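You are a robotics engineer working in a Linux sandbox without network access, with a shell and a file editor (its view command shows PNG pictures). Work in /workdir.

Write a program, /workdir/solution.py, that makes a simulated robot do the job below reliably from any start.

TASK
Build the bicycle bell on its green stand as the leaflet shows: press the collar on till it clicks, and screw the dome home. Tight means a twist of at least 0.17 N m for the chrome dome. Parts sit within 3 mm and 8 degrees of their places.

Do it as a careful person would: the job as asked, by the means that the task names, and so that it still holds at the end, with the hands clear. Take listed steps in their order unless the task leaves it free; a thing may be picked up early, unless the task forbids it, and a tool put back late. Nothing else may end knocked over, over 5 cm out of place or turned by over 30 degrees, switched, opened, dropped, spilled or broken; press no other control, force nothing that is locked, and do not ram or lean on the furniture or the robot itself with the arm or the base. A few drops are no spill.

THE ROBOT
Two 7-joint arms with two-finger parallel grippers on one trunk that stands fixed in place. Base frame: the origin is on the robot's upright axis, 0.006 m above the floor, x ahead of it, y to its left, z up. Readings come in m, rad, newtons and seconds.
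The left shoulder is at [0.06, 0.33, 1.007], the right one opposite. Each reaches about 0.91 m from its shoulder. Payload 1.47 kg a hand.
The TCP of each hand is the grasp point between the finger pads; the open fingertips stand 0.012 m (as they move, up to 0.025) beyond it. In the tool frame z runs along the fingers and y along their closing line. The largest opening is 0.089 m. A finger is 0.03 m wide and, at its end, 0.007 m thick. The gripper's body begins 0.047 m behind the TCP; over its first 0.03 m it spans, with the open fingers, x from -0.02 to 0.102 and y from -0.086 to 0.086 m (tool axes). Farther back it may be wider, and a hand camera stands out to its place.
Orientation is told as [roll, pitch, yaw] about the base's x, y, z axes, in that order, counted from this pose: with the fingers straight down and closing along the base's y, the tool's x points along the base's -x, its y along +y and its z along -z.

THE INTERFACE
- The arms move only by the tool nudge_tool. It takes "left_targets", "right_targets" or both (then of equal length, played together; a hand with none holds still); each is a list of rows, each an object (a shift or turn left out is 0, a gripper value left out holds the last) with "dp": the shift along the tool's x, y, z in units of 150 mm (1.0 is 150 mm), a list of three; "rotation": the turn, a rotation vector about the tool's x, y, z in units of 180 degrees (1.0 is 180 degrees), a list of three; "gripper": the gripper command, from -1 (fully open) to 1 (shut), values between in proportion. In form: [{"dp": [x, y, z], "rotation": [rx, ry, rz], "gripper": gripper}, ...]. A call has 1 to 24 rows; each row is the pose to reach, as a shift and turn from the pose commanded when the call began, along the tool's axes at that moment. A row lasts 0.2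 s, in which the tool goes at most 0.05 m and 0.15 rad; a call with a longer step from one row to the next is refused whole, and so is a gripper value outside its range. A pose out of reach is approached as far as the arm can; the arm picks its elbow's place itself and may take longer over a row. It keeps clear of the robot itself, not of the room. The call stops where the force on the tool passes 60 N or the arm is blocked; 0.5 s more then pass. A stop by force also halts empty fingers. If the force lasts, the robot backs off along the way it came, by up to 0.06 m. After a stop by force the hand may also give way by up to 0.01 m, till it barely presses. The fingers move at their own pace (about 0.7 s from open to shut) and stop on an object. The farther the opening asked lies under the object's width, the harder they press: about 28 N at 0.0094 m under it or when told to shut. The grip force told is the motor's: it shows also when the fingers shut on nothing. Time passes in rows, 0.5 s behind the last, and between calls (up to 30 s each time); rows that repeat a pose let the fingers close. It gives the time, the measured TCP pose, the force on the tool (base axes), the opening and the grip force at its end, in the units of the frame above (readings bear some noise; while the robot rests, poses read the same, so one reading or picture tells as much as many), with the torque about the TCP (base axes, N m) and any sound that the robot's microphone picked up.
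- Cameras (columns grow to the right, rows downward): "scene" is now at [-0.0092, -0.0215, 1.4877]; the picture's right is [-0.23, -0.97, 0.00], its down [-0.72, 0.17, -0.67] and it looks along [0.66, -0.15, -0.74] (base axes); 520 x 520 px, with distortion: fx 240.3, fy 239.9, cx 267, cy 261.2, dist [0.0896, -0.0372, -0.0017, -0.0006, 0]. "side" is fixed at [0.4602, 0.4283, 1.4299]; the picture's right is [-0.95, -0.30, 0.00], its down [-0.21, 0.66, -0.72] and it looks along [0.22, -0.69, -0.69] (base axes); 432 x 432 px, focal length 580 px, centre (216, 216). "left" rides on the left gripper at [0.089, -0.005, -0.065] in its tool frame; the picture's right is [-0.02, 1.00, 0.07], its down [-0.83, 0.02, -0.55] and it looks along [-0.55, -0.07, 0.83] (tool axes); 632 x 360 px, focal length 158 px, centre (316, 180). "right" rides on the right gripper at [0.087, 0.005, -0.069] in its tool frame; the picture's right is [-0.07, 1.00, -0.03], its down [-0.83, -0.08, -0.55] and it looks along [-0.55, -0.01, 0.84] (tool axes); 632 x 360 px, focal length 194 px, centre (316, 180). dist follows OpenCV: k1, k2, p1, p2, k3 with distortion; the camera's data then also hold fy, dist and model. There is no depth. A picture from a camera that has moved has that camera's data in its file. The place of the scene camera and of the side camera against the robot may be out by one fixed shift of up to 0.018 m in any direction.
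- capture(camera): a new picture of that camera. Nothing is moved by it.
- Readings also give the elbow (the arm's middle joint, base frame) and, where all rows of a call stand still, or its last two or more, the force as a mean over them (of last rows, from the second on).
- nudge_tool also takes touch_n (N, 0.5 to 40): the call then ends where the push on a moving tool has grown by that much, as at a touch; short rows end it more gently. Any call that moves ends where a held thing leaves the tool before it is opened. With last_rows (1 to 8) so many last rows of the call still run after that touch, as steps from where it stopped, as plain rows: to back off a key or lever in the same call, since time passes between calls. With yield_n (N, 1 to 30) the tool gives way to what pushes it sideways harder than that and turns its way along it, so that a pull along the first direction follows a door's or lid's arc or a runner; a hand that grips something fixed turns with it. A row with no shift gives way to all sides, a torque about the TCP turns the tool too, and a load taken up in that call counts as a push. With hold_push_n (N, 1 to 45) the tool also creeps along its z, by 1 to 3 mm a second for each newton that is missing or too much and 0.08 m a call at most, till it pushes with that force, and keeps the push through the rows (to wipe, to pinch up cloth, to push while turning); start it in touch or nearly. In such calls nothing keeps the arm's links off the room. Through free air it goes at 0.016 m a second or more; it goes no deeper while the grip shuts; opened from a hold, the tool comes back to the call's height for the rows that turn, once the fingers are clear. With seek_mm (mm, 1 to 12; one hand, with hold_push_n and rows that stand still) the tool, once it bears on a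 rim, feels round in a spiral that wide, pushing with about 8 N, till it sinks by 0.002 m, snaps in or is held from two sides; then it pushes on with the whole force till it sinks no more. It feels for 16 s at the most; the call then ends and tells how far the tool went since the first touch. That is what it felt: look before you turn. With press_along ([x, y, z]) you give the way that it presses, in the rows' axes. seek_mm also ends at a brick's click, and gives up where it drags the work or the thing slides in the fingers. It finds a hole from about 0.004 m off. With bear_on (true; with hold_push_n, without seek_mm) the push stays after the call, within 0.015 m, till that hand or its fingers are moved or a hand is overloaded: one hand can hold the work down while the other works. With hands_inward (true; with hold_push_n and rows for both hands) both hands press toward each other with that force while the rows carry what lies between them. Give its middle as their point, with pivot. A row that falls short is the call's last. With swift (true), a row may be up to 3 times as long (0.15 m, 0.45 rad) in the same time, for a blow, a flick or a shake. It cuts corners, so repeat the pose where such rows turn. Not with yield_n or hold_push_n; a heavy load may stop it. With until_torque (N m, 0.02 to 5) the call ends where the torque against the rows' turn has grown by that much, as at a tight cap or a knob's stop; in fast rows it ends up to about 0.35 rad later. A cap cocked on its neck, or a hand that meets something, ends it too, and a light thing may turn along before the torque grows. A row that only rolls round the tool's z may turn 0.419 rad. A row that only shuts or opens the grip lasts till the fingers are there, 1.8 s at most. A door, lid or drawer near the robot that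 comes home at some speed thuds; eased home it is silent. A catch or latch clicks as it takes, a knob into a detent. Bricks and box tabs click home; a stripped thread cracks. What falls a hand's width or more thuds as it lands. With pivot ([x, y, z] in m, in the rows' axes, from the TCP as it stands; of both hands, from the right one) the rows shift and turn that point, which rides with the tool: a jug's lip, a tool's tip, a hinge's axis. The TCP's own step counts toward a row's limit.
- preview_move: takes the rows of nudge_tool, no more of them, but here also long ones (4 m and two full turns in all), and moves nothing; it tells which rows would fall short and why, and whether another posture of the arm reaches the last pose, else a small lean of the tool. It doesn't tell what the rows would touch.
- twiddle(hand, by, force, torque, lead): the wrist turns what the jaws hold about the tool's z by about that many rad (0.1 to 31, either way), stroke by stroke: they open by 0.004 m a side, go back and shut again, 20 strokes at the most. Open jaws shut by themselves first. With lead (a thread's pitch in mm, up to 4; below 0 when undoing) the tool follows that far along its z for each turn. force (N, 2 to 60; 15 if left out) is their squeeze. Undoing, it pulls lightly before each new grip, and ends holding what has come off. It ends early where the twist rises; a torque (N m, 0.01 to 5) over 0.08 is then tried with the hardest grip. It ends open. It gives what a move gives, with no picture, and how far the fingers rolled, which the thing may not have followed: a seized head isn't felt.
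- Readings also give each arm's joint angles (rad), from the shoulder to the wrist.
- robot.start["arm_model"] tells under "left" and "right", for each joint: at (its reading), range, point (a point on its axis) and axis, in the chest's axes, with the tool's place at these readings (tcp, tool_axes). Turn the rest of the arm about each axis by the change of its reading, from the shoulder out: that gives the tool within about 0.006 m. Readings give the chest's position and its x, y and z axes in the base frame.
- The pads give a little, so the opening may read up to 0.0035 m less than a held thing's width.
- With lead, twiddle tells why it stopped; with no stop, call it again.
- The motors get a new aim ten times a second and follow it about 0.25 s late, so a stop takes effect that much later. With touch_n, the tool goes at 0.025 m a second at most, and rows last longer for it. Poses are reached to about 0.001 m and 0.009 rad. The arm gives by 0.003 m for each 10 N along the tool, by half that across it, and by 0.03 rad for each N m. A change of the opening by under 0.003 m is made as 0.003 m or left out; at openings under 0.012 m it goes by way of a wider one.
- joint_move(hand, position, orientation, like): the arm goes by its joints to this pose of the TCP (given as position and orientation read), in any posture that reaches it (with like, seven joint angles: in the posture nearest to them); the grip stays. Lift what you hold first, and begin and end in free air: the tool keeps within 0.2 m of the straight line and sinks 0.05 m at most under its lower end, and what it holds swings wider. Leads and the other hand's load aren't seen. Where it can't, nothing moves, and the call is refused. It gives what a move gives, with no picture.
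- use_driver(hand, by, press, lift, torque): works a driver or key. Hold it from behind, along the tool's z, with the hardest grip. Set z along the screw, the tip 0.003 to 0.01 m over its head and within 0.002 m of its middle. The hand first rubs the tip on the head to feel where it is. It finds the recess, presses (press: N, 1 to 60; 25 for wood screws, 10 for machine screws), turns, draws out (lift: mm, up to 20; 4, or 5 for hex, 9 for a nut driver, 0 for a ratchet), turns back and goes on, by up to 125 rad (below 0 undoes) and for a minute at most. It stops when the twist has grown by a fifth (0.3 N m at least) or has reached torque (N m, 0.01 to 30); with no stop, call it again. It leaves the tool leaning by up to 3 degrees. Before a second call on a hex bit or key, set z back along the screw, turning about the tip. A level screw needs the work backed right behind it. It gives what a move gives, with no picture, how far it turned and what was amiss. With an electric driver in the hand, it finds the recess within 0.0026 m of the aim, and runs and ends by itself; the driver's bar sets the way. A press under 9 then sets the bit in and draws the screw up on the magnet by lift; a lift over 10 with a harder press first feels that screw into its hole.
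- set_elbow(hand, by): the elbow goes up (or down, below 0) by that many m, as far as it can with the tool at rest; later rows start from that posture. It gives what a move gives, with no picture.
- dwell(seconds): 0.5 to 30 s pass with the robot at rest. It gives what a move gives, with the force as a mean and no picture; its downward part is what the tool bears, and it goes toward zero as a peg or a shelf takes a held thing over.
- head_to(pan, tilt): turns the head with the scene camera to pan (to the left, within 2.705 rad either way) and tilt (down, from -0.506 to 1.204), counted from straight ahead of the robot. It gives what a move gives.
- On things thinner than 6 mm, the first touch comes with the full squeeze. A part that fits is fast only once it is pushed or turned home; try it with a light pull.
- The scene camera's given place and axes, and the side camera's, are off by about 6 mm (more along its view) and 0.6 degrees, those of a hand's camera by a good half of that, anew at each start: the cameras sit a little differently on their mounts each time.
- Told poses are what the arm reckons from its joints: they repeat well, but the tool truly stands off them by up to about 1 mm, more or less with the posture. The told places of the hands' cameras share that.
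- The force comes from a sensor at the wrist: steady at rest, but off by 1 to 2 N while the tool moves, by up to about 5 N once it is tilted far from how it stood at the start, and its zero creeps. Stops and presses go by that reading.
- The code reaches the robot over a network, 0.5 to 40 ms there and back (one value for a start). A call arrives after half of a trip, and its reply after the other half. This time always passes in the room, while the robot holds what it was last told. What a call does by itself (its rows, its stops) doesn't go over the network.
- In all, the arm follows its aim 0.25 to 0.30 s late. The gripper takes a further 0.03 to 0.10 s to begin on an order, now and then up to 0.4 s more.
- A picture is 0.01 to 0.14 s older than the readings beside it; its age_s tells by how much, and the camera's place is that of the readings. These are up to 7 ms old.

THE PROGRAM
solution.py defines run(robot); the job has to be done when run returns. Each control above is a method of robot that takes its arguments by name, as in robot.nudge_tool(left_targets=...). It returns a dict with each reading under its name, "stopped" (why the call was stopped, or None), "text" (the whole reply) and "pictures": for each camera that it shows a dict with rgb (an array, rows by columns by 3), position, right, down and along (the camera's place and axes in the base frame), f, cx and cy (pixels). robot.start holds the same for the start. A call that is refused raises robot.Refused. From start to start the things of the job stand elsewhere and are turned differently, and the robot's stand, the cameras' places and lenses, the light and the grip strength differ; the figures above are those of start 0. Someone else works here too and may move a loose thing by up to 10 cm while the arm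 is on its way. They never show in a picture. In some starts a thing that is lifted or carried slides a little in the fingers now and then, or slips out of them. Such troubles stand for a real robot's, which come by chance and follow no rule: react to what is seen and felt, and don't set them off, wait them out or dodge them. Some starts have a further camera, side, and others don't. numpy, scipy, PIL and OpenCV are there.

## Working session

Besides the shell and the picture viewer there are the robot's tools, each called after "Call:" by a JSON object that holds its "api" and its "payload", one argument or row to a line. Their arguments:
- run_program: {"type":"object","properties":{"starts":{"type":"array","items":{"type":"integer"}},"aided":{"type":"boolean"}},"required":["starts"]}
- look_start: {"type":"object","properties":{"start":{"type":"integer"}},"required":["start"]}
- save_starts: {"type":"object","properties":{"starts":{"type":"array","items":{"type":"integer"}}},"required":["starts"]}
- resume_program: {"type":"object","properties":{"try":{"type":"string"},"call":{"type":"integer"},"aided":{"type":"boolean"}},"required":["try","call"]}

Start 0 reads:
t: 0.0
left_position: [0.3805, 0.0918, 1.0701]
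left_orientation: [-0.002, 0.0, 0.002]
left_force: [0.0, 0.0, 0.0]
left_torque: [0.0, 0.0, 0.0]
left_opening: 0.0888
left_gripper_force: 0.0
left_joint angles: [0.841, -0.274, -0.175, 2.023, -0.047, 1.388, -2.459]
left_elbow: [0.047, 0.3579, 1.3029]
right_position: [0.4492, -0.3609, 1.0238]
right_orientation: [-0.002, -0.002, 0.0]
right_force: [0.0, 0.0, 0.0]
right_torque: [0.0, 0.0, 0.0]
right_opening: 0.0888
right_gripper_force: 0.0
right_joint angles: [1.367, -0.845, -1.038, 2.129, -0.703, 1.539, -2.594]
right_elbow: [0.0639, -0.536, 1.2212]
chest position: [0.0, 0.0002, 1.0069]
chest axes: [[1.0, 0.0004, 0.0], [-0.0004, 1.0, 0.0], [0.0, 0.0, 1.0]]
head pan, tilt: [-0.227, 0.831]
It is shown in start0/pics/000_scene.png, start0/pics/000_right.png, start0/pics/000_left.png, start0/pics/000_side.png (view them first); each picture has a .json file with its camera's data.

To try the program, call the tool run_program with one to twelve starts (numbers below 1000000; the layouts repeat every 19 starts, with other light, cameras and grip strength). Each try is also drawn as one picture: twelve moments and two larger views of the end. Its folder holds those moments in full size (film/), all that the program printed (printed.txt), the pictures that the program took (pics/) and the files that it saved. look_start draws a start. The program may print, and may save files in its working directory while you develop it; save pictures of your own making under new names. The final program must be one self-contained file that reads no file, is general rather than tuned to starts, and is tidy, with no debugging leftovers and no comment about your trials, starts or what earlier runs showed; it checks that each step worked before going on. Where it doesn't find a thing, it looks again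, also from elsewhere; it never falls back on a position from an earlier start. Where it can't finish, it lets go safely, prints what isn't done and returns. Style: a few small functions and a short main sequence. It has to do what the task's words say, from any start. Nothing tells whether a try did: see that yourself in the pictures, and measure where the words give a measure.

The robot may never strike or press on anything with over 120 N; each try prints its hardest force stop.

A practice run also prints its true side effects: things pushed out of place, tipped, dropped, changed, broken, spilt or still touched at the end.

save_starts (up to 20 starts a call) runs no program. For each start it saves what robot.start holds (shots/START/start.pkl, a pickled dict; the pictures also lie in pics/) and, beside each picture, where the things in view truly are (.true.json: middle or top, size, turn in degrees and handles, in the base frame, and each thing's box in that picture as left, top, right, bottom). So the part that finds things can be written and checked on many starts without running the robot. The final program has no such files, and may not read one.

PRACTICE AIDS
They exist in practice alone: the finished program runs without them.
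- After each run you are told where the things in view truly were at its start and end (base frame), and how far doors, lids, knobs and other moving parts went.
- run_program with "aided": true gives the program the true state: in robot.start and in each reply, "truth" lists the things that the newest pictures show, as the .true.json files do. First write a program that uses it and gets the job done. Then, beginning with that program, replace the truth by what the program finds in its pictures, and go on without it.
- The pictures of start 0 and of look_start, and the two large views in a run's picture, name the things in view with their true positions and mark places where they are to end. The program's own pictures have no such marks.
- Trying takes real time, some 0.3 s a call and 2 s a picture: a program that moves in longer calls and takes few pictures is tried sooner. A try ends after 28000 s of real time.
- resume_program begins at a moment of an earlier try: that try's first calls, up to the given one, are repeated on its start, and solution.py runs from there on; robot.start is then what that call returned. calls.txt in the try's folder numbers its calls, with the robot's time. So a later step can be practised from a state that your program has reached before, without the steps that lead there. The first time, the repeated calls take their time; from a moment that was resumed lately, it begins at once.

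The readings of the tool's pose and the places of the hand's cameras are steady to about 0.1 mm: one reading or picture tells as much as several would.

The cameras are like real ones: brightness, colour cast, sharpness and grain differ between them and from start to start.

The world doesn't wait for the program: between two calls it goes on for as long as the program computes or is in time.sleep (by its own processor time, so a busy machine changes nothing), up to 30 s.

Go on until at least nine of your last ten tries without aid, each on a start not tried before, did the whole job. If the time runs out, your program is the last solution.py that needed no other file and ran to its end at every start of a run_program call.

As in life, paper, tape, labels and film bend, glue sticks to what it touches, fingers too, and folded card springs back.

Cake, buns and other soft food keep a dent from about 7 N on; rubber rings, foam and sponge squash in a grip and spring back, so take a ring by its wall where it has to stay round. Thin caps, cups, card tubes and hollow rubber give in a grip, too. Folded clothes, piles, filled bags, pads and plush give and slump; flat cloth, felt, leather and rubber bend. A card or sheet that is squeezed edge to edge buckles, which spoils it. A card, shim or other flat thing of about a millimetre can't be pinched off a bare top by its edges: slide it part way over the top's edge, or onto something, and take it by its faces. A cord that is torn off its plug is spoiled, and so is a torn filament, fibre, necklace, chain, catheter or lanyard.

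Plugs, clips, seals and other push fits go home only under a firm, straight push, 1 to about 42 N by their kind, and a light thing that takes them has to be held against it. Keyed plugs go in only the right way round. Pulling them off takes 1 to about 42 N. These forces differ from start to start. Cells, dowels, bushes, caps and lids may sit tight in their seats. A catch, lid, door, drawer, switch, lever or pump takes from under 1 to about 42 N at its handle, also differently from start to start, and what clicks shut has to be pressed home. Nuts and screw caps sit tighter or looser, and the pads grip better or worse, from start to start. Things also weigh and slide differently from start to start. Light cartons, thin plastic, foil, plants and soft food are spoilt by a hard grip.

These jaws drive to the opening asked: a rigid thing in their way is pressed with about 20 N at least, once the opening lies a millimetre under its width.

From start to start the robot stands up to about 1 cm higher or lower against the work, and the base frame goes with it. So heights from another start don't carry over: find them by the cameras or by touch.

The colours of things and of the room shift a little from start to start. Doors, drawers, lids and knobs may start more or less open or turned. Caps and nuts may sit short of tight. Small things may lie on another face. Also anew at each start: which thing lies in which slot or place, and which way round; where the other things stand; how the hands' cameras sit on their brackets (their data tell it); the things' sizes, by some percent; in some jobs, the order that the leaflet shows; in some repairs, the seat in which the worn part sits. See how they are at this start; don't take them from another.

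```bash
cd /workdir; ls -laR . | head -50; for f in start0/pics/*.json; do echo $f; cat $f; echo; done
```

```text
.:
total 16
drwxr-xr-x  4 agent agent 4096 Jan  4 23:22 .
drwxr-xr-x 22 root  root  4096 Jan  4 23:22 ..
drwxr-xr-x  2 agent agent 4096 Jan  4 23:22 pics
drwxr-xr-x  3 agent agent 4096 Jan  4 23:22 start0

./pics:
total 8
drwxr-xr-x 2 agent agent 4096 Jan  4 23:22 .
drwxr-xr-x 4 agent agent 4096 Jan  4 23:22 ..

./start0:
total 12
drwxr-xr-x 3 agent agent 4096 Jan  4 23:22 .
drwxr-xr-x 4 agent agent 4096 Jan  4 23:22 ..
drwxr-xr-x 2 agent agent 4096 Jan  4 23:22 pics

./start0/pics:
total 1328
drwxr-xr-x 2 agent agent   4096 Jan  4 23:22 .
drwxr-xr-x 3 agent agent   4096 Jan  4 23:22 ..
-rw-r--r-- 1 agent agent    198 Jan  1  1970 000_left.json
-rw-r--r-- 1 agent agent 301876 Jan  1  1970 000_left.png
-rw-r--r-- 1 agent agent    197 Jan  1  1970 000_right.json
-rw-r--r-- 1 agent agent 360109 Jan  1  1970 000_right.png
-rw-r--r-- 1 agent agent    281 Jan  1  1970 000_scene.json
-rw-r--r-- 1 agent agent 365942 Jan  1  1970 000_scene.png
-rw-r--r-- 1 agent agent    199 Jan  1  1970 000_side.json
-rw-r--r-- 1 agent agent 301871 Jan  1  1970 000_side.png
start0/pics/000_left.json
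{"position": [0.2925, 0.087, 1.1353], "right": [0.0154, 0.9974, -0.0717], "down": [0.8333, 0.0268, 0.5522], "along": [0.5527, -0.0682, -0.8305], "f": 158.5, "cx": 316.0, "cy": 180.0, "age_s": 0.095}
start0/pics/000_right.json
{"position": [0.3619, -0.3553, 1.0925], "right": [0.07, 0.9971, 0.0294], "down": [0.8328, -0.0747, 0.5484], "along": [0.549, -0.0139, -0.8357], "f": 193.7, "cx": 316.0, "cy": 180.0, "age_s": 0.105}
start0/pics/000_scene.json
{"position": [-0.0092, -0.0215, 1.4877], "right": [-0.2252, -0.9743, 0.0], "down": [-0.7199, 0.1664, -0.6739], "along": [0.6566, -0.1518, -0.7388], "f": 240.3, "cx": 267.0, "cy": 261.2, "fy": 239.9, "dist": [0.0896, -0.0372, -0.0017, -0.0006, 0], "model": "radial", "age_s": 0.095}
start0/pics/000_side.json
{"position": [0.4602, 0.4283, 1.4299], "right": [-0.9532, -0.3022, 0.0], "down": [-0.2096, 0.6612, -0.7204], "along": [0.2177, -0.6867, -0.6936], "f": 579.7, "cx": 216.0, "cy": 216.0, "age_s": 0.105}
```

View /workdir/start0/pics/000_scene.png

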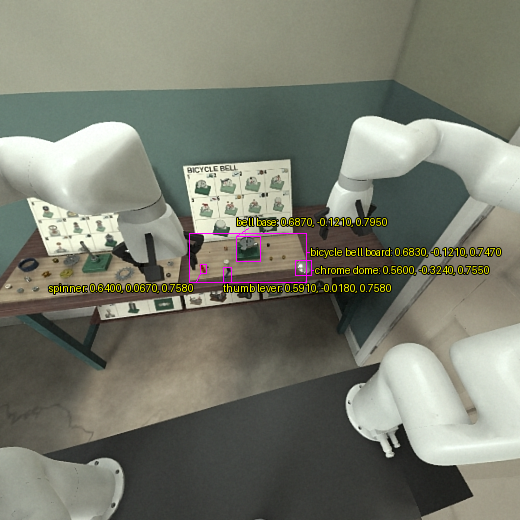

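View /workdir/start0/pics/000_right.png

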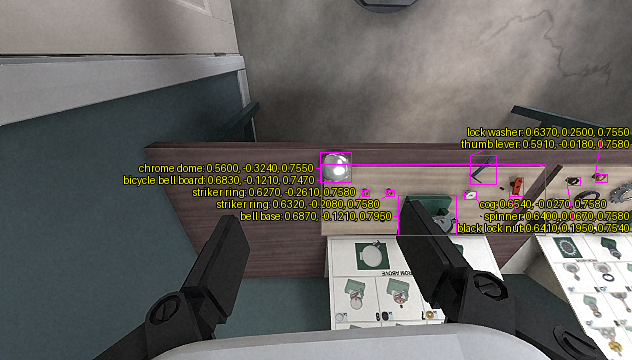

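View /workdir/start0/pics/000_left.png

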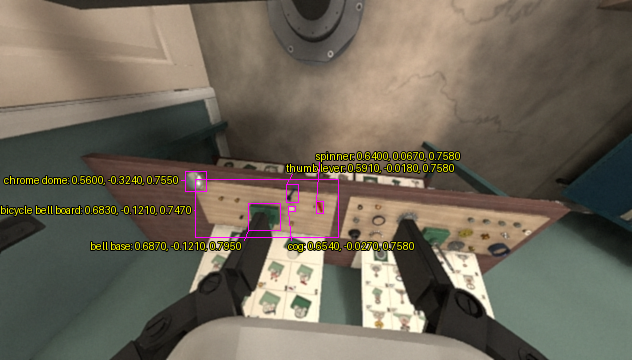

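View /workdir/start0/pics/000_side.png

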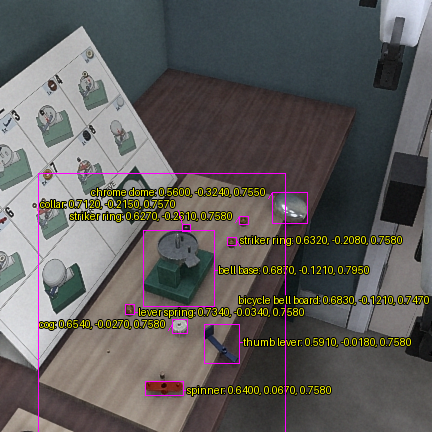

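Call:
{"api": "save_starts", "payload": {
  "starts": [0,1,2,3,4,5,6,7,8,9,10,11,12,13,14,15,16,17,18]
}}

```text
shots/0: start.pkl, pics/000_scene.true.json, pics/000_right.true.json, pics/000_left.true.json, pics/000_side.true.json
shots/1: start.pkl, pics/000_scene.true.json, pics/000_right.true.json, pics/000_left.true.json, pics/000_side.true.json
shots/2: start.pkl, pics/000_scene.true.json, pics/000_right.true.json, pics/000_left.true.json, pics/000_side.true.json
shots/3: start.pkl, pics/000_scene.true.json, pics/000_right.true.json, pics/000_left.true.json, pics/000_side.true.json
shots/4: start.pkl, pics/000_scene.true.json, pics/000_right.true.json, pics/000_left.true.json, pics/000_side.true.json
shots/5: start.pkl, pics/000_scene.true.json, pics/000_right.true.json, pics/000_left.true.json, pics/000_side.true.json
shots/6: start.pkl, pics/000_scene.true.json, pics/000_right.true.json, pics/000_left.true.json, pics/000_side.true.json
shots/7: start.pkl, pics/000_scene.true.json, pics/000_right.true.json, pics/000_left.true.json, pics/000_side.true.json
shots/8: start.pkl, pics/000_scene.true.json, pics/000_right.true.json, pics/000_left.true.json, pics/000_side.true.json
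shots/9: start.pkl, pics/000_scene.true.json, pics/000_right.true.json, pics/000_left.true.json, pics/000_side.true.json
shots/10: start.pkl, pics/000_scene.true.json, pics/000_right.true.json, pics/000_left.true.json, pics/000_side.true.json
shots/11: start.pkl, pics/000_scene.true.json, pics/000_right.true.json, pics/000_left.true.json, pics/000_side.true.json
shots/12: start.pkl, pics/000_scene.true.json, pics/000_right.true.json, pics/000_left.true.json, pics/000_side.true.json
shots/13: start.pkl, pics/000_scene.true.json, pics/000_right.true.json, pics/000_left.true.json, pics/000_side.true.json
shots/14: start.pkl, pics/000_scene.true.json, pics/000_right.true.json, pics/000_left.true.json, pics/000_side.true.json
shots/15: start.pkl, pics/000_scene.true.json, pics/000_right.true.json, pics/000_left.true.json, pics/000_side.true.json
shots/16: start.pkl, pics/000_scene.true.json, pics/000_right.true.json, pics/000_left.true.json, pics/000_side.true.json
shots/17: start.pkl, pics/000_scene.true.json, pics/000_right.true.json, pics/000_left.true.json, pics/000_side.true.json
shots/18: start.pkl, pics/000_scene.true.json, pics/000_right.true.json, pics/000_left.true.json, pics/000_side.true.json
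```

```bash
cd /workdir; nproc; free -g; python3 -c "import cv2,scipy,numpy;print(cv2.__version__,scipy.__version__,numpy.__version__)"; pip list 2>/dev/null | head -80
```

```text
2
               total        used        free      shared  buff/cache   available
Mem:               3           0           3           0           0           3
Swap:              0           0           0
4.12.0 1.16.1 2.3.5
```

```bash
cd /workdir; ls shots/0 shots/0/pics; cat shots/0/pics/000_side.true.json; echo; cat shots/0/pics/000_scene.true.json; python3 -c "
import pickle
d=pickle.load(open('shots/0/start.pkl','rb'))
for k,v in d.items():
    if k!='pictures': print(k, repr(v)[:3000])
print({k:list(v.keys()) for k,v in d['pictures'].items()})
"
```

```text
shots/0:
pics
start.pkl

shots/0/pics:
000_left.json
000_left.png
000_left.true.json
000_right.json
000_right.png
000_right.true.json
000_scene.json
000_scene.png
000_scene.true.json
000_side.json
000_side.png
000_side.true.json
{"time_s": 0.0, "things": [{"name": "thumb lever", "centre": [0.591, -0.018, 0.758], "size": [0.05, 0.045, 0.022], "yaw": 111.0, "tilt": 0, "foot_top_z": [0.747, 0.769], "box": [204, 324, 239, 363]}, {"name": "lever spring", "centre": [0.734, -0.034, 0.758], "size": [0.012, 0.012, 0.009], "yaw": -95.0, "tilt": 0, "foot_top_z": [0.753, 0.762], "box": [125, 304, 134, 314]}, {"name": "cog", "centre": [0.654, -0.027, 0.758], "size": [0.019, 0.019, 0.011], "yaw": 144.0, "tilt": 0, "foot_top_z": [0.752, 0.763], "box": [172, 319, 187, 333]}, {"name": "spinner", "centre": [0.64, 0.067, 0.758], "size": [0.047, 0.013, 0.022], "yaw": -164.0, "tilt": 0, "foot_top_z": [0.747, 0.769], "box": [145, 381, 183, 395]}, {"name": "striker ring", "centre": [0.632, -0.208, 0.758], "size": [0.015, 0.014, 0.004], "yaw": -77.0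, "tilt": 0, "foot_top_z": [0.756, 0.76], "box": [227, 237, 236, 245]}, {"name": "striker ring", "centre": [0.627, -0.261, 0.758], "size": [0.015, 0.014, 0.004], "yaw": 83.0, "tilt": 0, "foot_top_z": [0.756, 0.76], "box": [239, 216, 248, 224]}, {"name": "collar", "centre": [0.712, -0.215, 0.757], "size": [0.013, 0.012, 0.008], "yaw": -95.0, "tilt": 0, "foot_top_z": [0.753, 0.761], "box": [182, 224, 190, 231]}, {"name": "chrome dome", "centre": [0.56, -0.324, 0.755], "size": [0.062, 0.062, 0.024], "yaw": -153.0, "tilt": 19, "foot_top_z": [0.732, 0.778], "box": [272, 192, 307, 223]}, {"name": "black lock nut", "centre": [0.641, 0.195, 0.754], "size": [0.015, 0.018, 0.008], "yaw": -95.0, "tilt": 0, "foot_top_z": [0.75, 0.758]}, {"name": "bell base", "centre": [0.687, -0.121, 0.795], "size": [0.096, 0.078, 0.095], "yaw": -95.0, "tilt": 0, "foot_top_z": [0.747, 0.842], "box": [143, 230, 214, 306]}, {"name": "lock washer", "centre": [0.637, 0.25, 0.755], "size": [0.019, 0.018, 0.002], "yaw": -95.0, "tilt": 0, "foot_top_z": [0.754, 0.756]}, {"name": "bicycle bell board", "centre": [0.683, -0.121, 0.747], "size": [0.47, 0.203, 0.026], "yaw": -95.0, "tilt": 0, "foot_top_z": [0.734, 0.76], "box": [38, 173, 285, 432]}]}
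{"time_s": 0.0, "things": [{"name": "thumb lever", "centre": [0.591, -0.018, 0.758], "size": [0.05, 0.045, 0.022], "yaw": 111.0, "tilt": 0, "foot_top_z": [0.747, 0.769], "box": [223, 267, 231, 282]}, {"name": "lever spring", "centre": [0.734, -0.034, 0.758], "size": [0.012, 0.012, 0.009], "yaw": -95.0, "tilt": 0, "foot_top_z": [0.753, 0.762]}, {"name": "cog", "centre": [0.654, -0.027, 0.758], "size": [0.019, 0.019, 0.011], "yaw": 144.0, "tilt": 0, "foot_top_z": [0.752, 0.763]}, {"name": "spinner", "centre": [0.64, 0.067, 0.758], "size": [0.047, 0.013, 0.022], "yaw": -164.0, "tilt": 0, "foot_top_z": [0.747, 0.769], "box": [200, 264, 206, 273]}, {"name": "striker ring", "centre": [0.632, -0.208, 0.758], "size": [0.015, 0.014, 0.004], "yaw": -77.0, "tilt": 0, "foot_top_z": [0.756, 0.76]}, {"name": "striker ring", "centre": [0.627, -0.261, 0.758], "size": [0.015, 0.014, 0.004], "yaw": 83.0, "tilt": 0, "foot_top_z": [0.756, 0.76]}, {"name": "collar", "centre": [0.712, -0.215, 0.757], "size": [0.013, 0.012, 0.008], "yaw": -95.0, "tilt": 0, "foot_top_z": [0.753, 0.761]}, {"name": "chrome dome", "centre": [0.56, -0.324, 0.755], "size": [0.062, 0.062, 0.024], "yaw": -153.0, "tilt": 19, "foot_top_z": [0.732, 0.778], "box": [295, 260, 311, 275]}, {"name": "black lock nut", "centre": [0.641, 0.195, 0.754], "size": [0.015, 0.018, 0.008], "yaw": -95.0, "tilt": 0, "foot_top_z": [0.75, 0.758]}, {"name": "bell base", "centre": [0.687, -0.121, 0.795], "size": [0.096, 0.078, 0.095], "yaw": -95.0, "tilt": 0, "foot_top_z": [0.747, 0.842], "box": [236, 236, 260, 261]}, {"name": "lock washer", "centre": [0.637, 0.25, 0.755], "size": [0.019, 0.018, 0.002], "yaw": -95.0, "tilt": 0, "foot_top_z": [0.754, 0.756]}, {"name": "bicycle bell board", "centre": [0.683, -0.121, 0.747], "size": [0.47, 0.203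, 0.026], "yaw": -95.0, "tilt": 0, "foot_top_z": [0.734, 0.76], "box": [189, 233, 306, 282]}]}stopped None
text 't: 0.0\nleft_position: [0.3805, 0.0918, 1.0701]\nleft_orientation: [-0.002, 0.0, 0.002]\nleft_force: [0.0, 0.0, 0.0]\nleft_torque: [0.0, 0.0, 0.0]\nleft_opening: 0.0888\nleft_gripper_force: 0.0\nleft_joint angles: [0.841, -0.274, -0.175, 2.023, -0.047, 1.388, -2.459]\nleft_elbow: [0.047, 0.3579, 1.3029]\nright_position: [0.4492, -0.3609, 1.0238]\nright_orientation: [-0.002, -0.002, 0.0]\nright_force: [0.0, 0.0, 0.0]\nright_torque: [0.0, 0.0, 0.0]\nright_opening: 0.0888\nright_gripper_force: 0.0\nright_joint angles: [1.367, -0.845, -1.038, 2.129, -0.703, 1.539, -2.594]\nright_elbow: [0.0639, -0.536, 1.2212]\nchest position: [0.0, 0.0002, 1.0069]\nchest axes: [[1.0, 0.0004, 0.0], [-0.0004, 1.0, 0.0], [0.0, 0.0, 1.0]]\nhead pan, tilt: [-0.227, 0.831]'
t 0.0
left_position [0.3805, 0.0918, 1.0701]
left_orientation [-0.002, 0.0, 0.002]
left_force [0.0, 0.0, 0.0]
left_torque [0.0, 0.0, 0.0]
left_opening 0.0888
left_gripper_force 0.0
left_joint angles [0.841, -0.274, -0.175, 2.023, -0.047, 1.388, -2.459]
left_elbow [0.047, 0.3579, 1.3029]
right_position [0.4492, -0.3609, 1.0238]
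right_orientation [-0.002, -0.002, 0.0]
right_force [0.0, 0.0, 0.0]
right_torque [0.0, 0.0, 0.0]
right_opening 0.0888
right_gripper_force 0.0
right_joint angles [1.367, -0.845, -1.038, 2.129, -0.703, 1.539, -2.594]
right_elbow [0.0639, -0.536, 1.2212]
chest position [0.0, 0.0002, 1.0069]
chest axes [[1.0, 0.0004, 0.0], [-0.0004, 1.0, 0.0], [0.0, 0.0, 1.0]]
head pan, tilt [-0.227, 0.831]
arm_model {'left': {'at': [0.84142, -0.27419, -0.17418, 2.02353, -0.0466, 1.38823, -2.45865], 'range': [[-3.05433, 3.05433], [-2.02458, 2.05949], [-3.05433, 3.05433], [-0.05236, 3.15905], [-3.05433, 3.05433], [-1.65806, 3.10669], [-3.05433, 3.05433]], 'point': [[0.06, 0.33, 0.0], [0.06, 0.33, 0.0], [0.0071, 0.3892, 0.2821], [0.0471, 0.3581, 0.2961], [0.3217, 0.1397, 0.3101], [0.3217, 0.1397, 0.3101], [0.3807, 0.0917, 0.2131]], 'axis': [[0.0, 0.0, -1.0], [0.7456, 0.6664, 0.0], [0.1804, -0.2019, -0.9626], [0.6232, 0.7807, -0.0469], [-0.7633, 0.6202, 0.1812], [0.6305, 0.7762, -0.0011], [0.0005, 0.001, 1.0]], 'slides': [False, False, False, False, False, False, False], 'tcp': [0.3806, 0.0916, 0.0633], 'tool_axes': [[-1.0, -0.0009, 0.0005], [-0.0009, 1.0, -0.001], [-0.0005, -0.001, -1.0]]}, 'right': {'at': [1.36712, -0.84491, -1.03917, 2.12878, -0.70284, 1.53973, -2.59426], 'range': [[-3.05433, 3.05433], [-2.02458, 2.05949], [-3.05433, 3.05433], [-0.05236, 3.15905], [-3.05433, 3.05433], [-1.65806, 3.10669], [-3.05433, 3.05433]], 'point': [[0.06, -0.33, 0.0], [0.06, -0.33, 0.0], [0.0157, -0.5446, 0.1945], [0.0636, -0.5365, 0.2144], [0.3836, -0.4003, 0.2634], [0.3836, -0.4003, 0.2634], [0.4487, -0.3609, 0.1665]], 'axis': [[0.0, 0.0, 1.0], [-0.9793, 0.2022, 0.0], [-0.1512, -0.7324, 0.6638], [-0.3807, 0.6629, 0.6447], [0.854, 0.5194, -0.0299], [-0.5197, 0.8543, -0.0019], [0.002, -0.001, -1.0]], 'slides':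 [False, False, False, False, False, False, False], 'tcp': [0.449, -0.3611, 0.0167], 'tool_axes': [[-1.0, 0.0008, -0.002], [0.0008, 1.0, -0.001], [0.002, -0.001, -1.0]]}}
{'scene': ['position', 'right', 'down', 'along', 'f', 'cx', 'cy', 'fy', 'dist', 'model', 'age_s', 'rgb'], 'right': ['position', 'right', 'down', 'along', 'f', 'cx', 'cy', 'age_s', 'rgb'], 'left': ['position', 'right', 'down', 'along', 'f', 'cx', 'cy', 'age_s', 'rgb'], 'side': ['position', 'right', 'down', 'along', 'f', 'cx', 'cy', 'age_s', 'rgb']}
```

```bash
cd /workdir; mkdir -p v; python3 -c "
import pickle, numpy as np, cv2
ims=[];sc=[]
for s in range(19):
    d=pickle.load(open(f'shots/{s}/start.pkl','rb'))
    print(s, {k:(v['rgb'].shape,round(v['f'])) for k,v in d['pictures'].items()}, d['left_position'], d['right_position'],d['head pan, tilt'])
    ims.append(d['pictures']['side']['rgb'])
    sc.append(d['pictures']['scene']['rgb'])
ims.append(ims[0]*0); sc.append(sc[0]*0)
cv2.imwrite('v/side_all.png', np.vstack([np.hstack(ims[i*4:i*4+4]) for i in range(3)])[:,:,::-1])
cv2.imwrite('v/scene_all.png', np.vstack([np.hstack(sc[i*4:i*4+4]) for i in range(3)])[:,:,::-1])
"
```

```text
0 {'scene': ((520, 520, 3), 240), 'right': ((360, 632, 3), 194), 'left': ((360, 632, 3), 158), 'side': ((432, 432, 3), 580)} [0.3805, 0.0918, 1.0701] [0.4492, -0.3609, 1.0238] [-0.227, 0.831]
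1 {'scene': ((520, 520, 3), 224), 'right': ((360, 632, 3), 174), 'left': ((360, 632, 3), 181), 'side': ((432, 432, 3), 475)} [0.4231, 0.1892, 1.0687] [0.4335, -0.1611, 1.0389] [-0.133, 0.826]
2 {'scene': ((520, 520, 3), 229), 'right': ((360, 632, 3), 177), 'left': ((360, 632, 3), 194), 'side': ((432, 432, 3), 568)} [0.4622, 0.0274, 1.0512] [0.3825, -0.2599, 1.1181] [-0.206, 0.831]
3 {'scene': ((520, 520, 3), 273), 'right': ((360, 632, 3), 171), 'left': ((360, 632, 3), 187), 'side': ((432, 432, 3), 581)} [0.4008, 0.2312, 1.0583] [0.3877, -0.0548, 1.0913] [0.154, 0.82]
4 {'scene': ((520, 520, 3), 244), 'right': ((360, 632, 3), 165), 'left': ((360, 632, 3), 191), 'side': ((432, 432, 3), 564)} [0.4629, 0.2681, 1.0168] [0.3853, -0.0708, 1.1046] [0.244, 0.618]
5 {'scene': ((520, 520, 3), 209), 'right': ((360, 632, 3), 190), 'left': ((360, 632, 3), 182), 'side': ((432, 432, 3), 594)} [0.3882, 0.0522, 1.0518] [0.3966, -0.2391, 1.0869] [-0.12, 0.791]
6 {'scene': ((520, 520, 3), 249), 'right': ((360, 632, 3), 164), 'left': ((360, 632, 3), 182), 'side': ((432, 432, 3), 594)} [0.4235, 0.1866, 1.0161] [0.4165, -0.2018, 1.0779] [-0.033, 0.878]
7 {'scene': ((520, 520, 3), 224), 'right': ((360, 632, 3), 184), 'left': ((360, 632, 3), 189), 'side': ((432, 432, 3), 594)} [0.3885, 0.0464, 1.0491] [0.4628, -0.4456, 1.023] [-0.162, 0.789]
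8 {'scene': ((520, 520, 3), 251), 'right': ((360, 632, 3), 161), 'left': ((360, 632, 3), 190), 'side': ((432, 432, 3), 591)} [0.4063, 0.2223, 1.0825] [0.4404, -0.1411, 1.0238] [-0.073, 0.85]
9 {'scene': ((520, 520, 3), 234), 'right': ((360, 632, 3), 186), 'left': ((360, 632, 3), 173), 'side': ((432, 432, 3), 578)} [0.4091, 0.2707, 1.1216] [0.3783, -0.1023, 1.1076] [0.286, 0.789]
10 {'scene': ((520, 520, 3), 216), 'right': ((360, 632, 3), 198), 'left': ((360, 632, 3), 174), 'side': ((432, 432, 3), 548)} [0.4628, 0.0004, 1.1155] [0.4403, -0.4654, 1.0085] [-0.398, 0.853]
11 {'scene': ((520, 520, 3), 259), 'right': ((360, 632, 3), 199), 'left': ((360, 632, 3), 191), 'side': ((432, 432, 3), 594)} [0.3889, 0.0484, 1.0589] [0.3976, -0.2362, 1.0806] [-0.131, 0.791]
12 {'scene': ((520, 520, 3), 238), 'right': ((360, 632, 3), 181), 'left': ((360, 632, 3), 187), 'side': ((432, 432, 3), 576)} [0.4416, 0.1389, 1.047] [0.4037, -0.2263, 1.0863] [-0.295, 0.855]
13 {'scene': ((520, 520, 3), 219), 'right': ((360, 632, 3), 194), 'left': ((360, 632, 3), 167), 'side': ((432, 432, 3), 594)} [0.3855, 0.0694, 1.1084] [0.3522, -0.2995, 1.1042] [-0.218, 0.803]
14 {'scene': ((520, 520, 3), 227), 'right': ((360, 632, 3), 168), 'left': ((360, 632, 3), 196), 'side': ((432, 432, 3), 594)} [0.3746, 0.1149, 1.0728] [0.4413, -0.3007, 1.0475] [-0.232, 0.929]
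15 {'scene': ((520, 520, 3), 212), 'right': ((360, 632, 3), 182), 'left': ((360, 632, 3), 181), 'side': ((432, 432, 3), 578)} [0.3903, 0.0378, 1.0809] [0.3543, -0.2979, 1.1097] [-0.438, 0.803]
16 {'scene': ((520, 520, 3), 265), 'right': ((360, 632, 3), 196), 'left': ((360, 632, 3), 191), 'side': ((432, 432, 3), 594)} [0.4844, 0.1002, 1.0281] [0.4379, -0.3055, 1.0563] [-0.215, 0.745]
17 {'scene': ((520, 520, 3), 228), 'right': ((360, 632, 3), 179), 'left': ((360, 632, 3), 194), 'side': ((432, 432, 3), 594)} [0.383, 0.0826, 1.0897] [0.476, -0.3448, 1.0003] [-0.061, 0.864]
18 {'scene': ((520, 520, 3), 246), 'right': ((360, 632, 3), 162), 'left': ((360, 632, 3), 180), 'side': ((432, 432, 3), 519)} [0.3839, 0.0772, 1.0642] [0.4394, -0.3031, 1.0531] [-0.03, 0.766]
```

View /workdir/v/side_all.png

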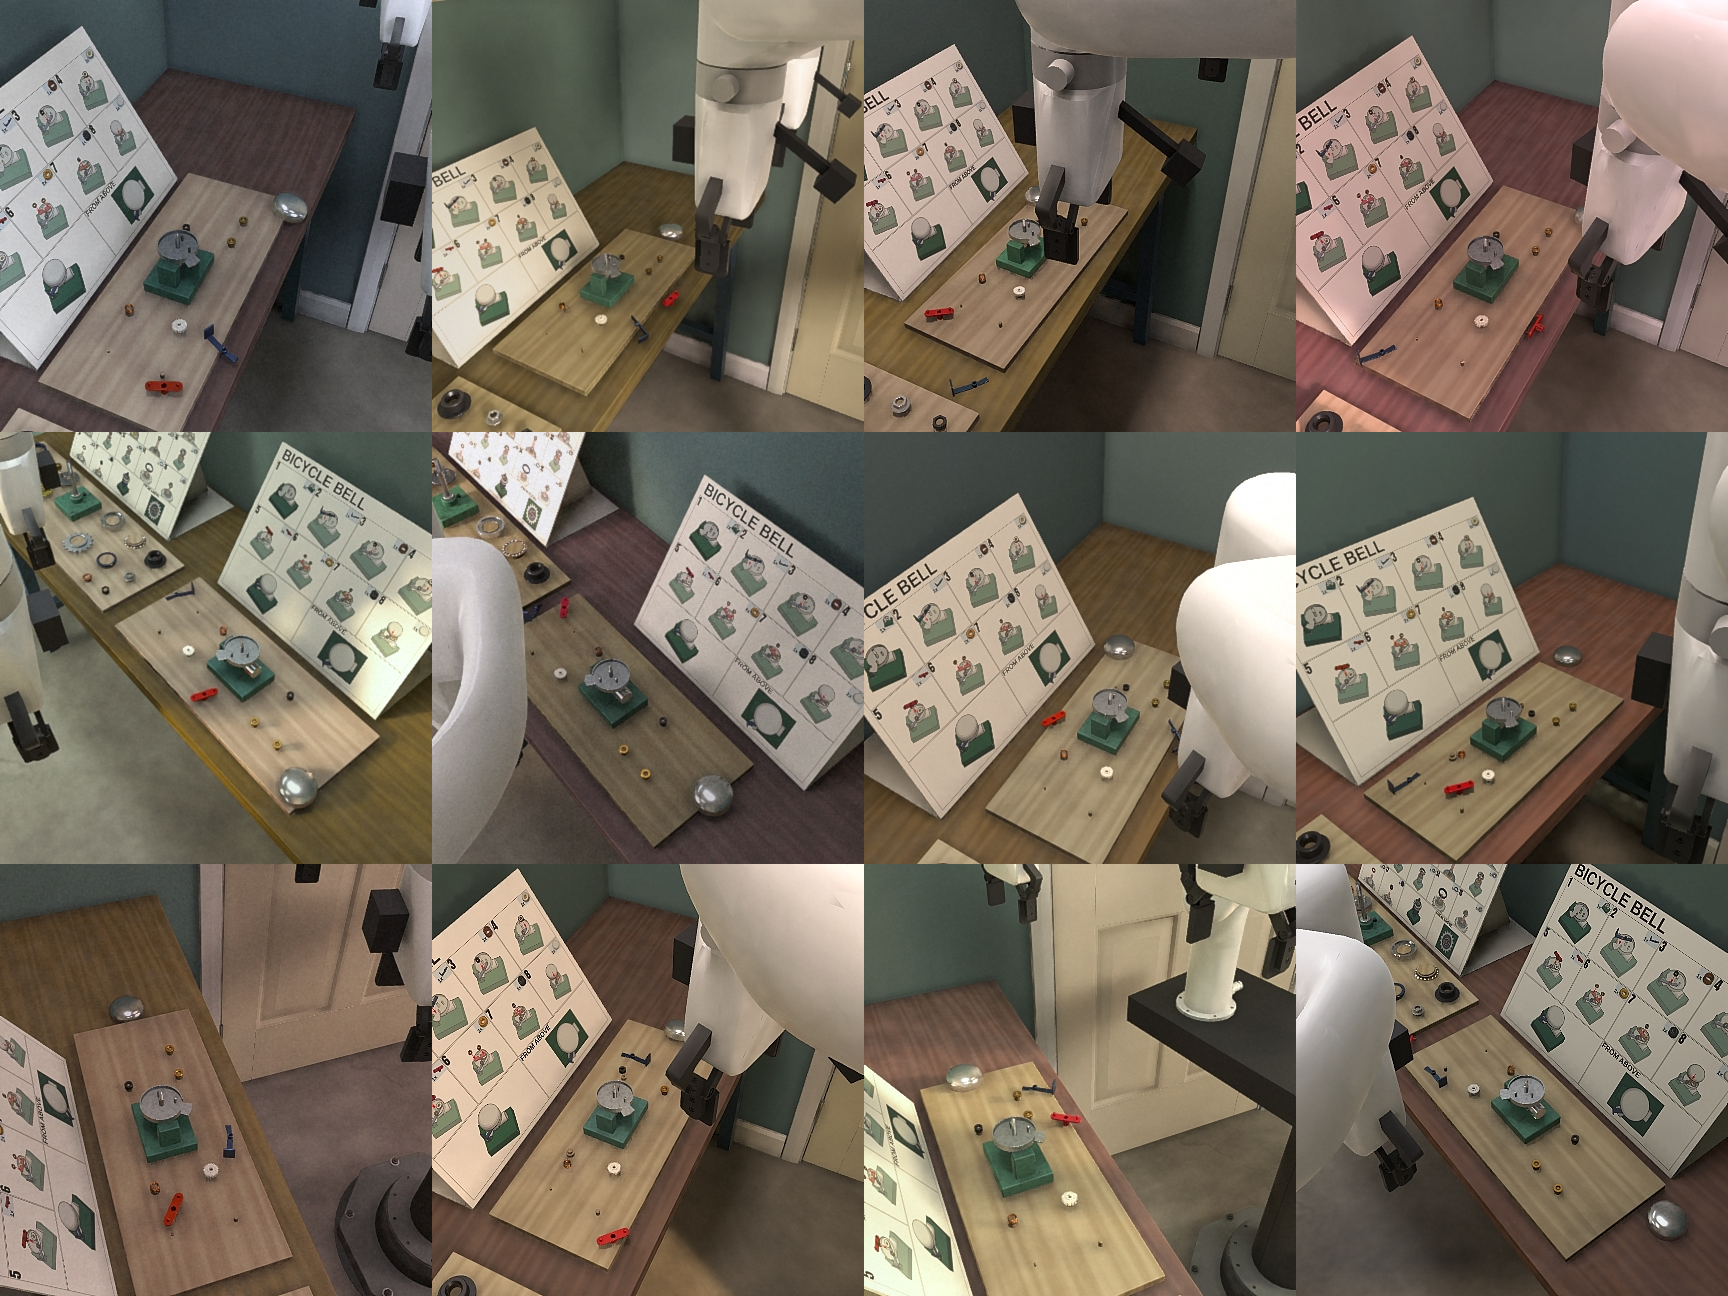

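View /workdir/v/scene_all.png

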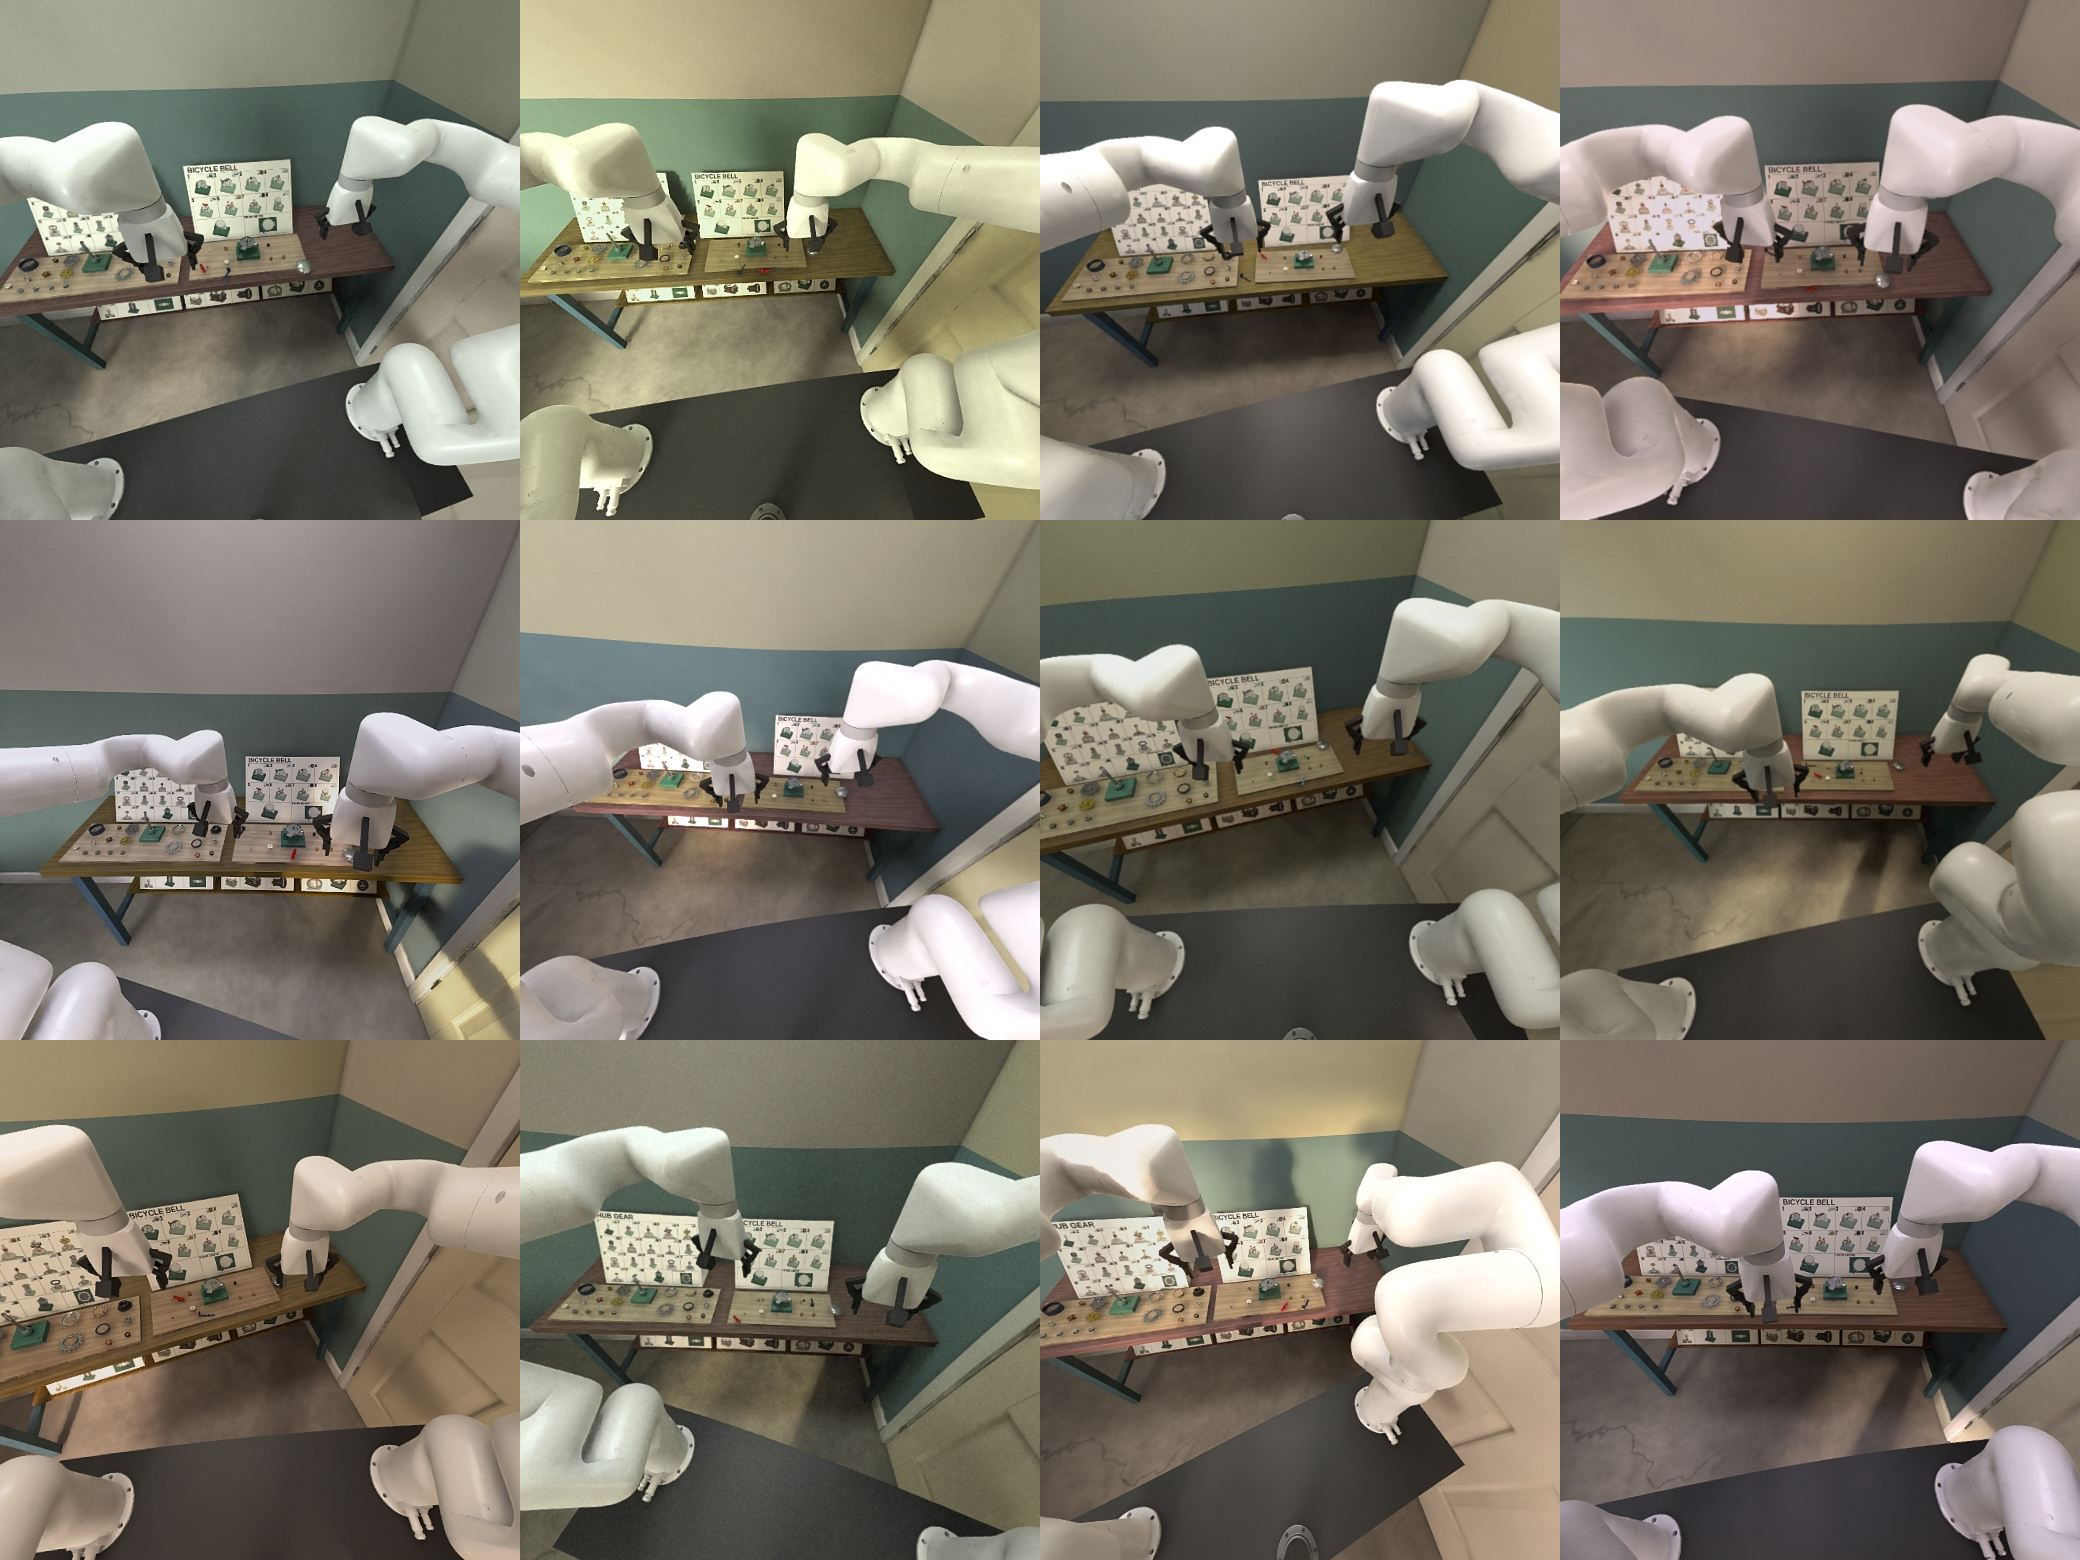

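```bash
cd /workdir; python3 -c "
import json,glob,numpy as np
for s in range(19):
    T={}
    for f in glob.glob(f'shots/{s}/pics/*.true.json'):
        for t in json.load(open(f))['things']:
            T[(t['name'],tuple(t['centre']))]=t
    b=[t for t in T.values() if t['name']=='bell base'][0]
    bd=[t for t in T.values() if t['name']=='bicycle bell board'][0]
    print('---',s,b['centre'],b['size'],b['yaw'],b['foot_top_z'], 'board',bd['centre'],bd['size'],bd['yaw'])
    if s>3: continue
    a=np.radians(b['yaw']);R=np.array([[np.cos(a),np.sin(a)],[-np.sin(a),np.cos(a)]])
    for k,t in sorted(T.items()):
        print('   ',t['name'],np.round(R@(np.array(t['centre'][:2])-b['centre'][:2]),3),t['size'],(t['yaw']-b['yaw'])%360,t['tilt'],np.round(np.array(t['foot_top_z'])-b['foot_top_z'][0],3))
"
```

```text
--- 0 [0.687, -0.121, 0.795] [0.096, 0.078, 0.095] -95.0 [0.747, 0.842] board [0.683, -0.121, 0.747] [0.47, 0.203, 0.026] -95.0
    bell base [0. 0.] [0.096, 0.078, 0.095] 0.0 0 [0.    0.095]
    bicycle bell board [ 0.    -0.004] [0.47, 0.203, 0.026] 0.0 0 [-0.013  0.013]
    black lock nut [-0.311 -0.073] [0.015, 0.018, 0.008] 0.0 0 [0.003 0.011]
    chrome dome [ 0.213 -0.109] [0.062, 0.062, 0.024] 302.0 19 [-0.015  0.031]
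    cog [-0.091 -0.041] [0.019, 0.019, 0.011] 239.0 0 [0.005 0.016]
    collar [0.091 0.033] [0.013, 0.012, 0.008] 0.0 0 [0.006 0.014]
    lever spring [-0.091  0.039] [0.012, 0.012, 0.009] 0.0 0 [0.006 0.015]
    lock washer [-0.365 -0.082] [0.019, 0.018, 0.002] 0.0 0 [0.007 0.009]
    spinner [-0.183 -0.063] [0.047, 0.013, 0.022] 291.0 0 [0.    0.022]
    striker ring [ 0.145 -0.048] [0.015, 0.014, 0.004] 178.0 0 [0.009 0.013]
    striker ring [ 0.091 -0.047] [0.015, 0.014, 0.004] 18.0 0 [0.009 0.013]
    thumb lever [-0.094 -0.105] [0.05, 0.045, 0.022] 206.0 0 [0.    0.022]
--- 1 [0.697, -0.024, 0.798] [0.089, 0.072, 0.088] -93.0 [0.754, 0.842] board [0.694, -0.024, 0.754] [0.433, 0.187, 0.024] -93.0
    bell base [0. 0.] [0.089, 0.072, 0.088] 0.0 0 [0.    0.088]
    bicycle bell board [ 0.    -0.003] [0.433, 0.187, 0.024] 0.0 0 [-0.012  0.012]
    black lock nut [-0.319 -0.071] [0.015, 0.017, 0.007] 0.0 0 [0.004 0.012]
    chrome dome [ 0.259 -0.008] [0.057, 0.057, 0.022] 182.0 0 [-0.012  0.01 ]
    cog [-0.083 -0.037] [0.018, 0.018, 0.01] 135.0 0 [0.005 0.015]
    hub cone [-0.318 -0.013] [0.023, 0.022, 0.012] 0.0 0 [0.003 0.015]
    lever spring [-0.079  0.051] [0.011, 0.011, 0.008] 186.0 0 [0.    0.008]
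    lock washer [-0.371 -0.08 ] [0.021, 0.02, 0.002] 0.0 0 [0.008 0.01 ]
    snap ring [-0.389 -0.021] [0.042, 0.042, 0.004] 0.0 0 [0.007 0.011]
    spinner [ 0.034 -0.116] [0.043, 0.012, 0.02] 350.0 0 [-0.012  0.009]
    thumb lever [-0.068 -0.099] [0.046, 0.042, 0.021] 64.0 90 [-0.03   0.032]
--- 2 [0.637, -0.201, 0.802] [0.083, 0.068, 0.082] -98.0 [0.761, 0.843] board [0.634, -0.2, 0.761] [0.408, 0.176, 0.022] -98.0
    ball cage [-0.409  0.058] [0.05, 0.05, 0.006] 2.0 0 [0.    0.006]
    bell base [0. 0.] [0.083, 0.068, 0.082] 0.0 0 [0.    0.082]
    bicycle bell board [-0.001 -0.003] [0.408, 0.176, 0.022] 0.0 0 [-0.011  0.011]
    black lock nut [-0.313 -0.072] [0.015, 0.018, 0.008] 2.0 0 [0.005 0.013]
    chrome dome [0.156 0.072] [0.054, 0.054, 0.021] 58.0 0 [0.   0.02]
    cog [-0.08  -0.035] [0.017, 0.017, 0.009] 342.0 0 [0.004 0.014]
    driver [-0.328  0.058] [0.048, 0.048, 0.022] 2.0 0 [0.    0.022]
    hub cone [-0.315 -0.012] [0.024, 0.023, 0.012] 2.0 0 [0.004 0.017]
    hub sprocket [-0.477 -0.046] [0.066, 0.066, 0.009] 2.0 0 [0.005 0.014]
    lever spring [-0.08   0.034] [0.011, 0.011, 0.007] 239.0 0 [0.005 0.013]
    lock washer [-0.367 -0.084] [0.021, 0.02, 0.002] 2.0 0 [0.009 0.011]
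    snap ring [-0.389 -0.025] [0.043, 0.043, 0.004] 2.0 0 [0.008 0.012]
    spinner [-0.172  0.044] [0.041, 0.011, 0.019] 307.0 0 [0.    0.019]
    striker ring [ 0.125 -0.041] [0.013, 0.012, 0.004] 194.0 0 [0.007 0.011]
    thumb lever [-0.244 -0.061] [0.043, 0.039, 0.019] 283.0 0 [-0.011  0.008]
--- 3 [0.674, 0.125, 0.794] [0.091, 0.073, 0.09] -78.0 [0.749, 0.839] board [0.671, 0.124, 0.749] [0.443, 0.191, 0.024] -78.0
    bell base [0. 0.] [0.091, 0.073, 0.09] 0.0 0 [0.   0.09]
    bicycle bell board [ 0.    -0.003] [0.443, 0.191, 0.024] 0.0 0 [-0.012  0.012]
    black lock nut [-0.313 -0.073] [0.015, 0.018, 0.008] 0.0 0 [0.004 0.011]
    chrome dome [ 0.208 -0.094] [0.058, 0.058, 0.022] 318.0 19 [-0.014  0.029]
    cog [-0.086 -0.038] [0.018, 0.018, 0.01] 281.0 0 [0.005 0.015]
    collar [0.086 0.032] [0.012, 0.012, 0.008] 0.0 0 [0.006 0.013]
    hub cone [-0.313 -0.013] [0.024, 0.023, 0.012] 0.0 0 [0.003 0.015]
    lever spring [-0.085  0.038] [0.012, 0.012, 0.008] 0.0 0 [0.006 0.014]
    lock washer [-0.367 -0.081] [0.02, 0.019, 0.002] 0.0 0 [0.008 0.01 ]
    snap ring [-0.385 -0.022] [0.043, 0.043, 0.004] 0.0 0 [0.007 0.011]
    spinner [-0.044 -0.11 ] [0.044, 0.012, 0.021] 179.0 90 [-0.013  0.   ]
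    striker ring [ 0.086 -0.044] [0.014, 0.013, 0.004] 345.0 0 [0.008 0.012]
    striker ring [ 0.136 -0.044] [0.014, 0.013, 0.004] 18.0 0 [0.008 0.012]
    thumb lever [-0.2    0.069] [0.047, 0.043, 0.021] 285.0 0 [0.    0.021]
--- 4 [0.712, 0.091, 0.796] [0.097, 0.078, 0.096] -77.0 [0.748, 0.843] board [0.709, 0.09, 0.748] [0.473, 0.204, 0.026] -77.0
--- 5 [0.652, -0.168, 0.808] [0.092, 0.075, 0.091] -101.0 [0.762, 0.853] board [0.648, -0.167, 0.762] [0.452, 0.195, 0.025] -101.0
--- 6 [0.678, 0.029, 0.786] [0.085, 0.069, 0.085] -76.0 [0.744, 0.829] board [0.675, 0.028, 0.744] [0.418, 0.18, 0.023] -76.0
--- 7 [0.705, -0.223, 0.796] [0.085, 0.068, 0.084] -100.0 [0.754, 0.838] board [0.701, -0.222, 0.754] [0.413, 0.178, 0.023] -100.0
--- 8 [0.645, 0.121, 0.796] [0.094, 0.076, 0.093] -75.0 [0.75, 0.843] board [0.642, 0.12, 0.75] [0.461, 0.199, 0.025] -75.0
--- 9 [0.639, 0.179, 0.805] [0.089, 0.072, 0.088] -76.0 [0.761, 0.849] board [0.635, 0.178, 0.761] [0.433, 0.187, 0.024] -76.0
--- 10 [0.635, -0.175, 0.803] [0.097, 0.078, 0.096] -104.0 [0.755, 0.851] board [0.631, -0.174, 0.755] [0.473, 0.204, 0.026] -104.0Traceback (most recent call last):
  File "<string>", line 9, in <module>
    bd=[t for t in T.values() if t['name']=='bicycle bell board'][0]
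       ~~~~~~~~~~~~~~~~~~~~~~~~~~~~~~~~~~~~~~~~~~~~~~~~~~~~~~~~~~^^^
IndexError: list index out of range
```

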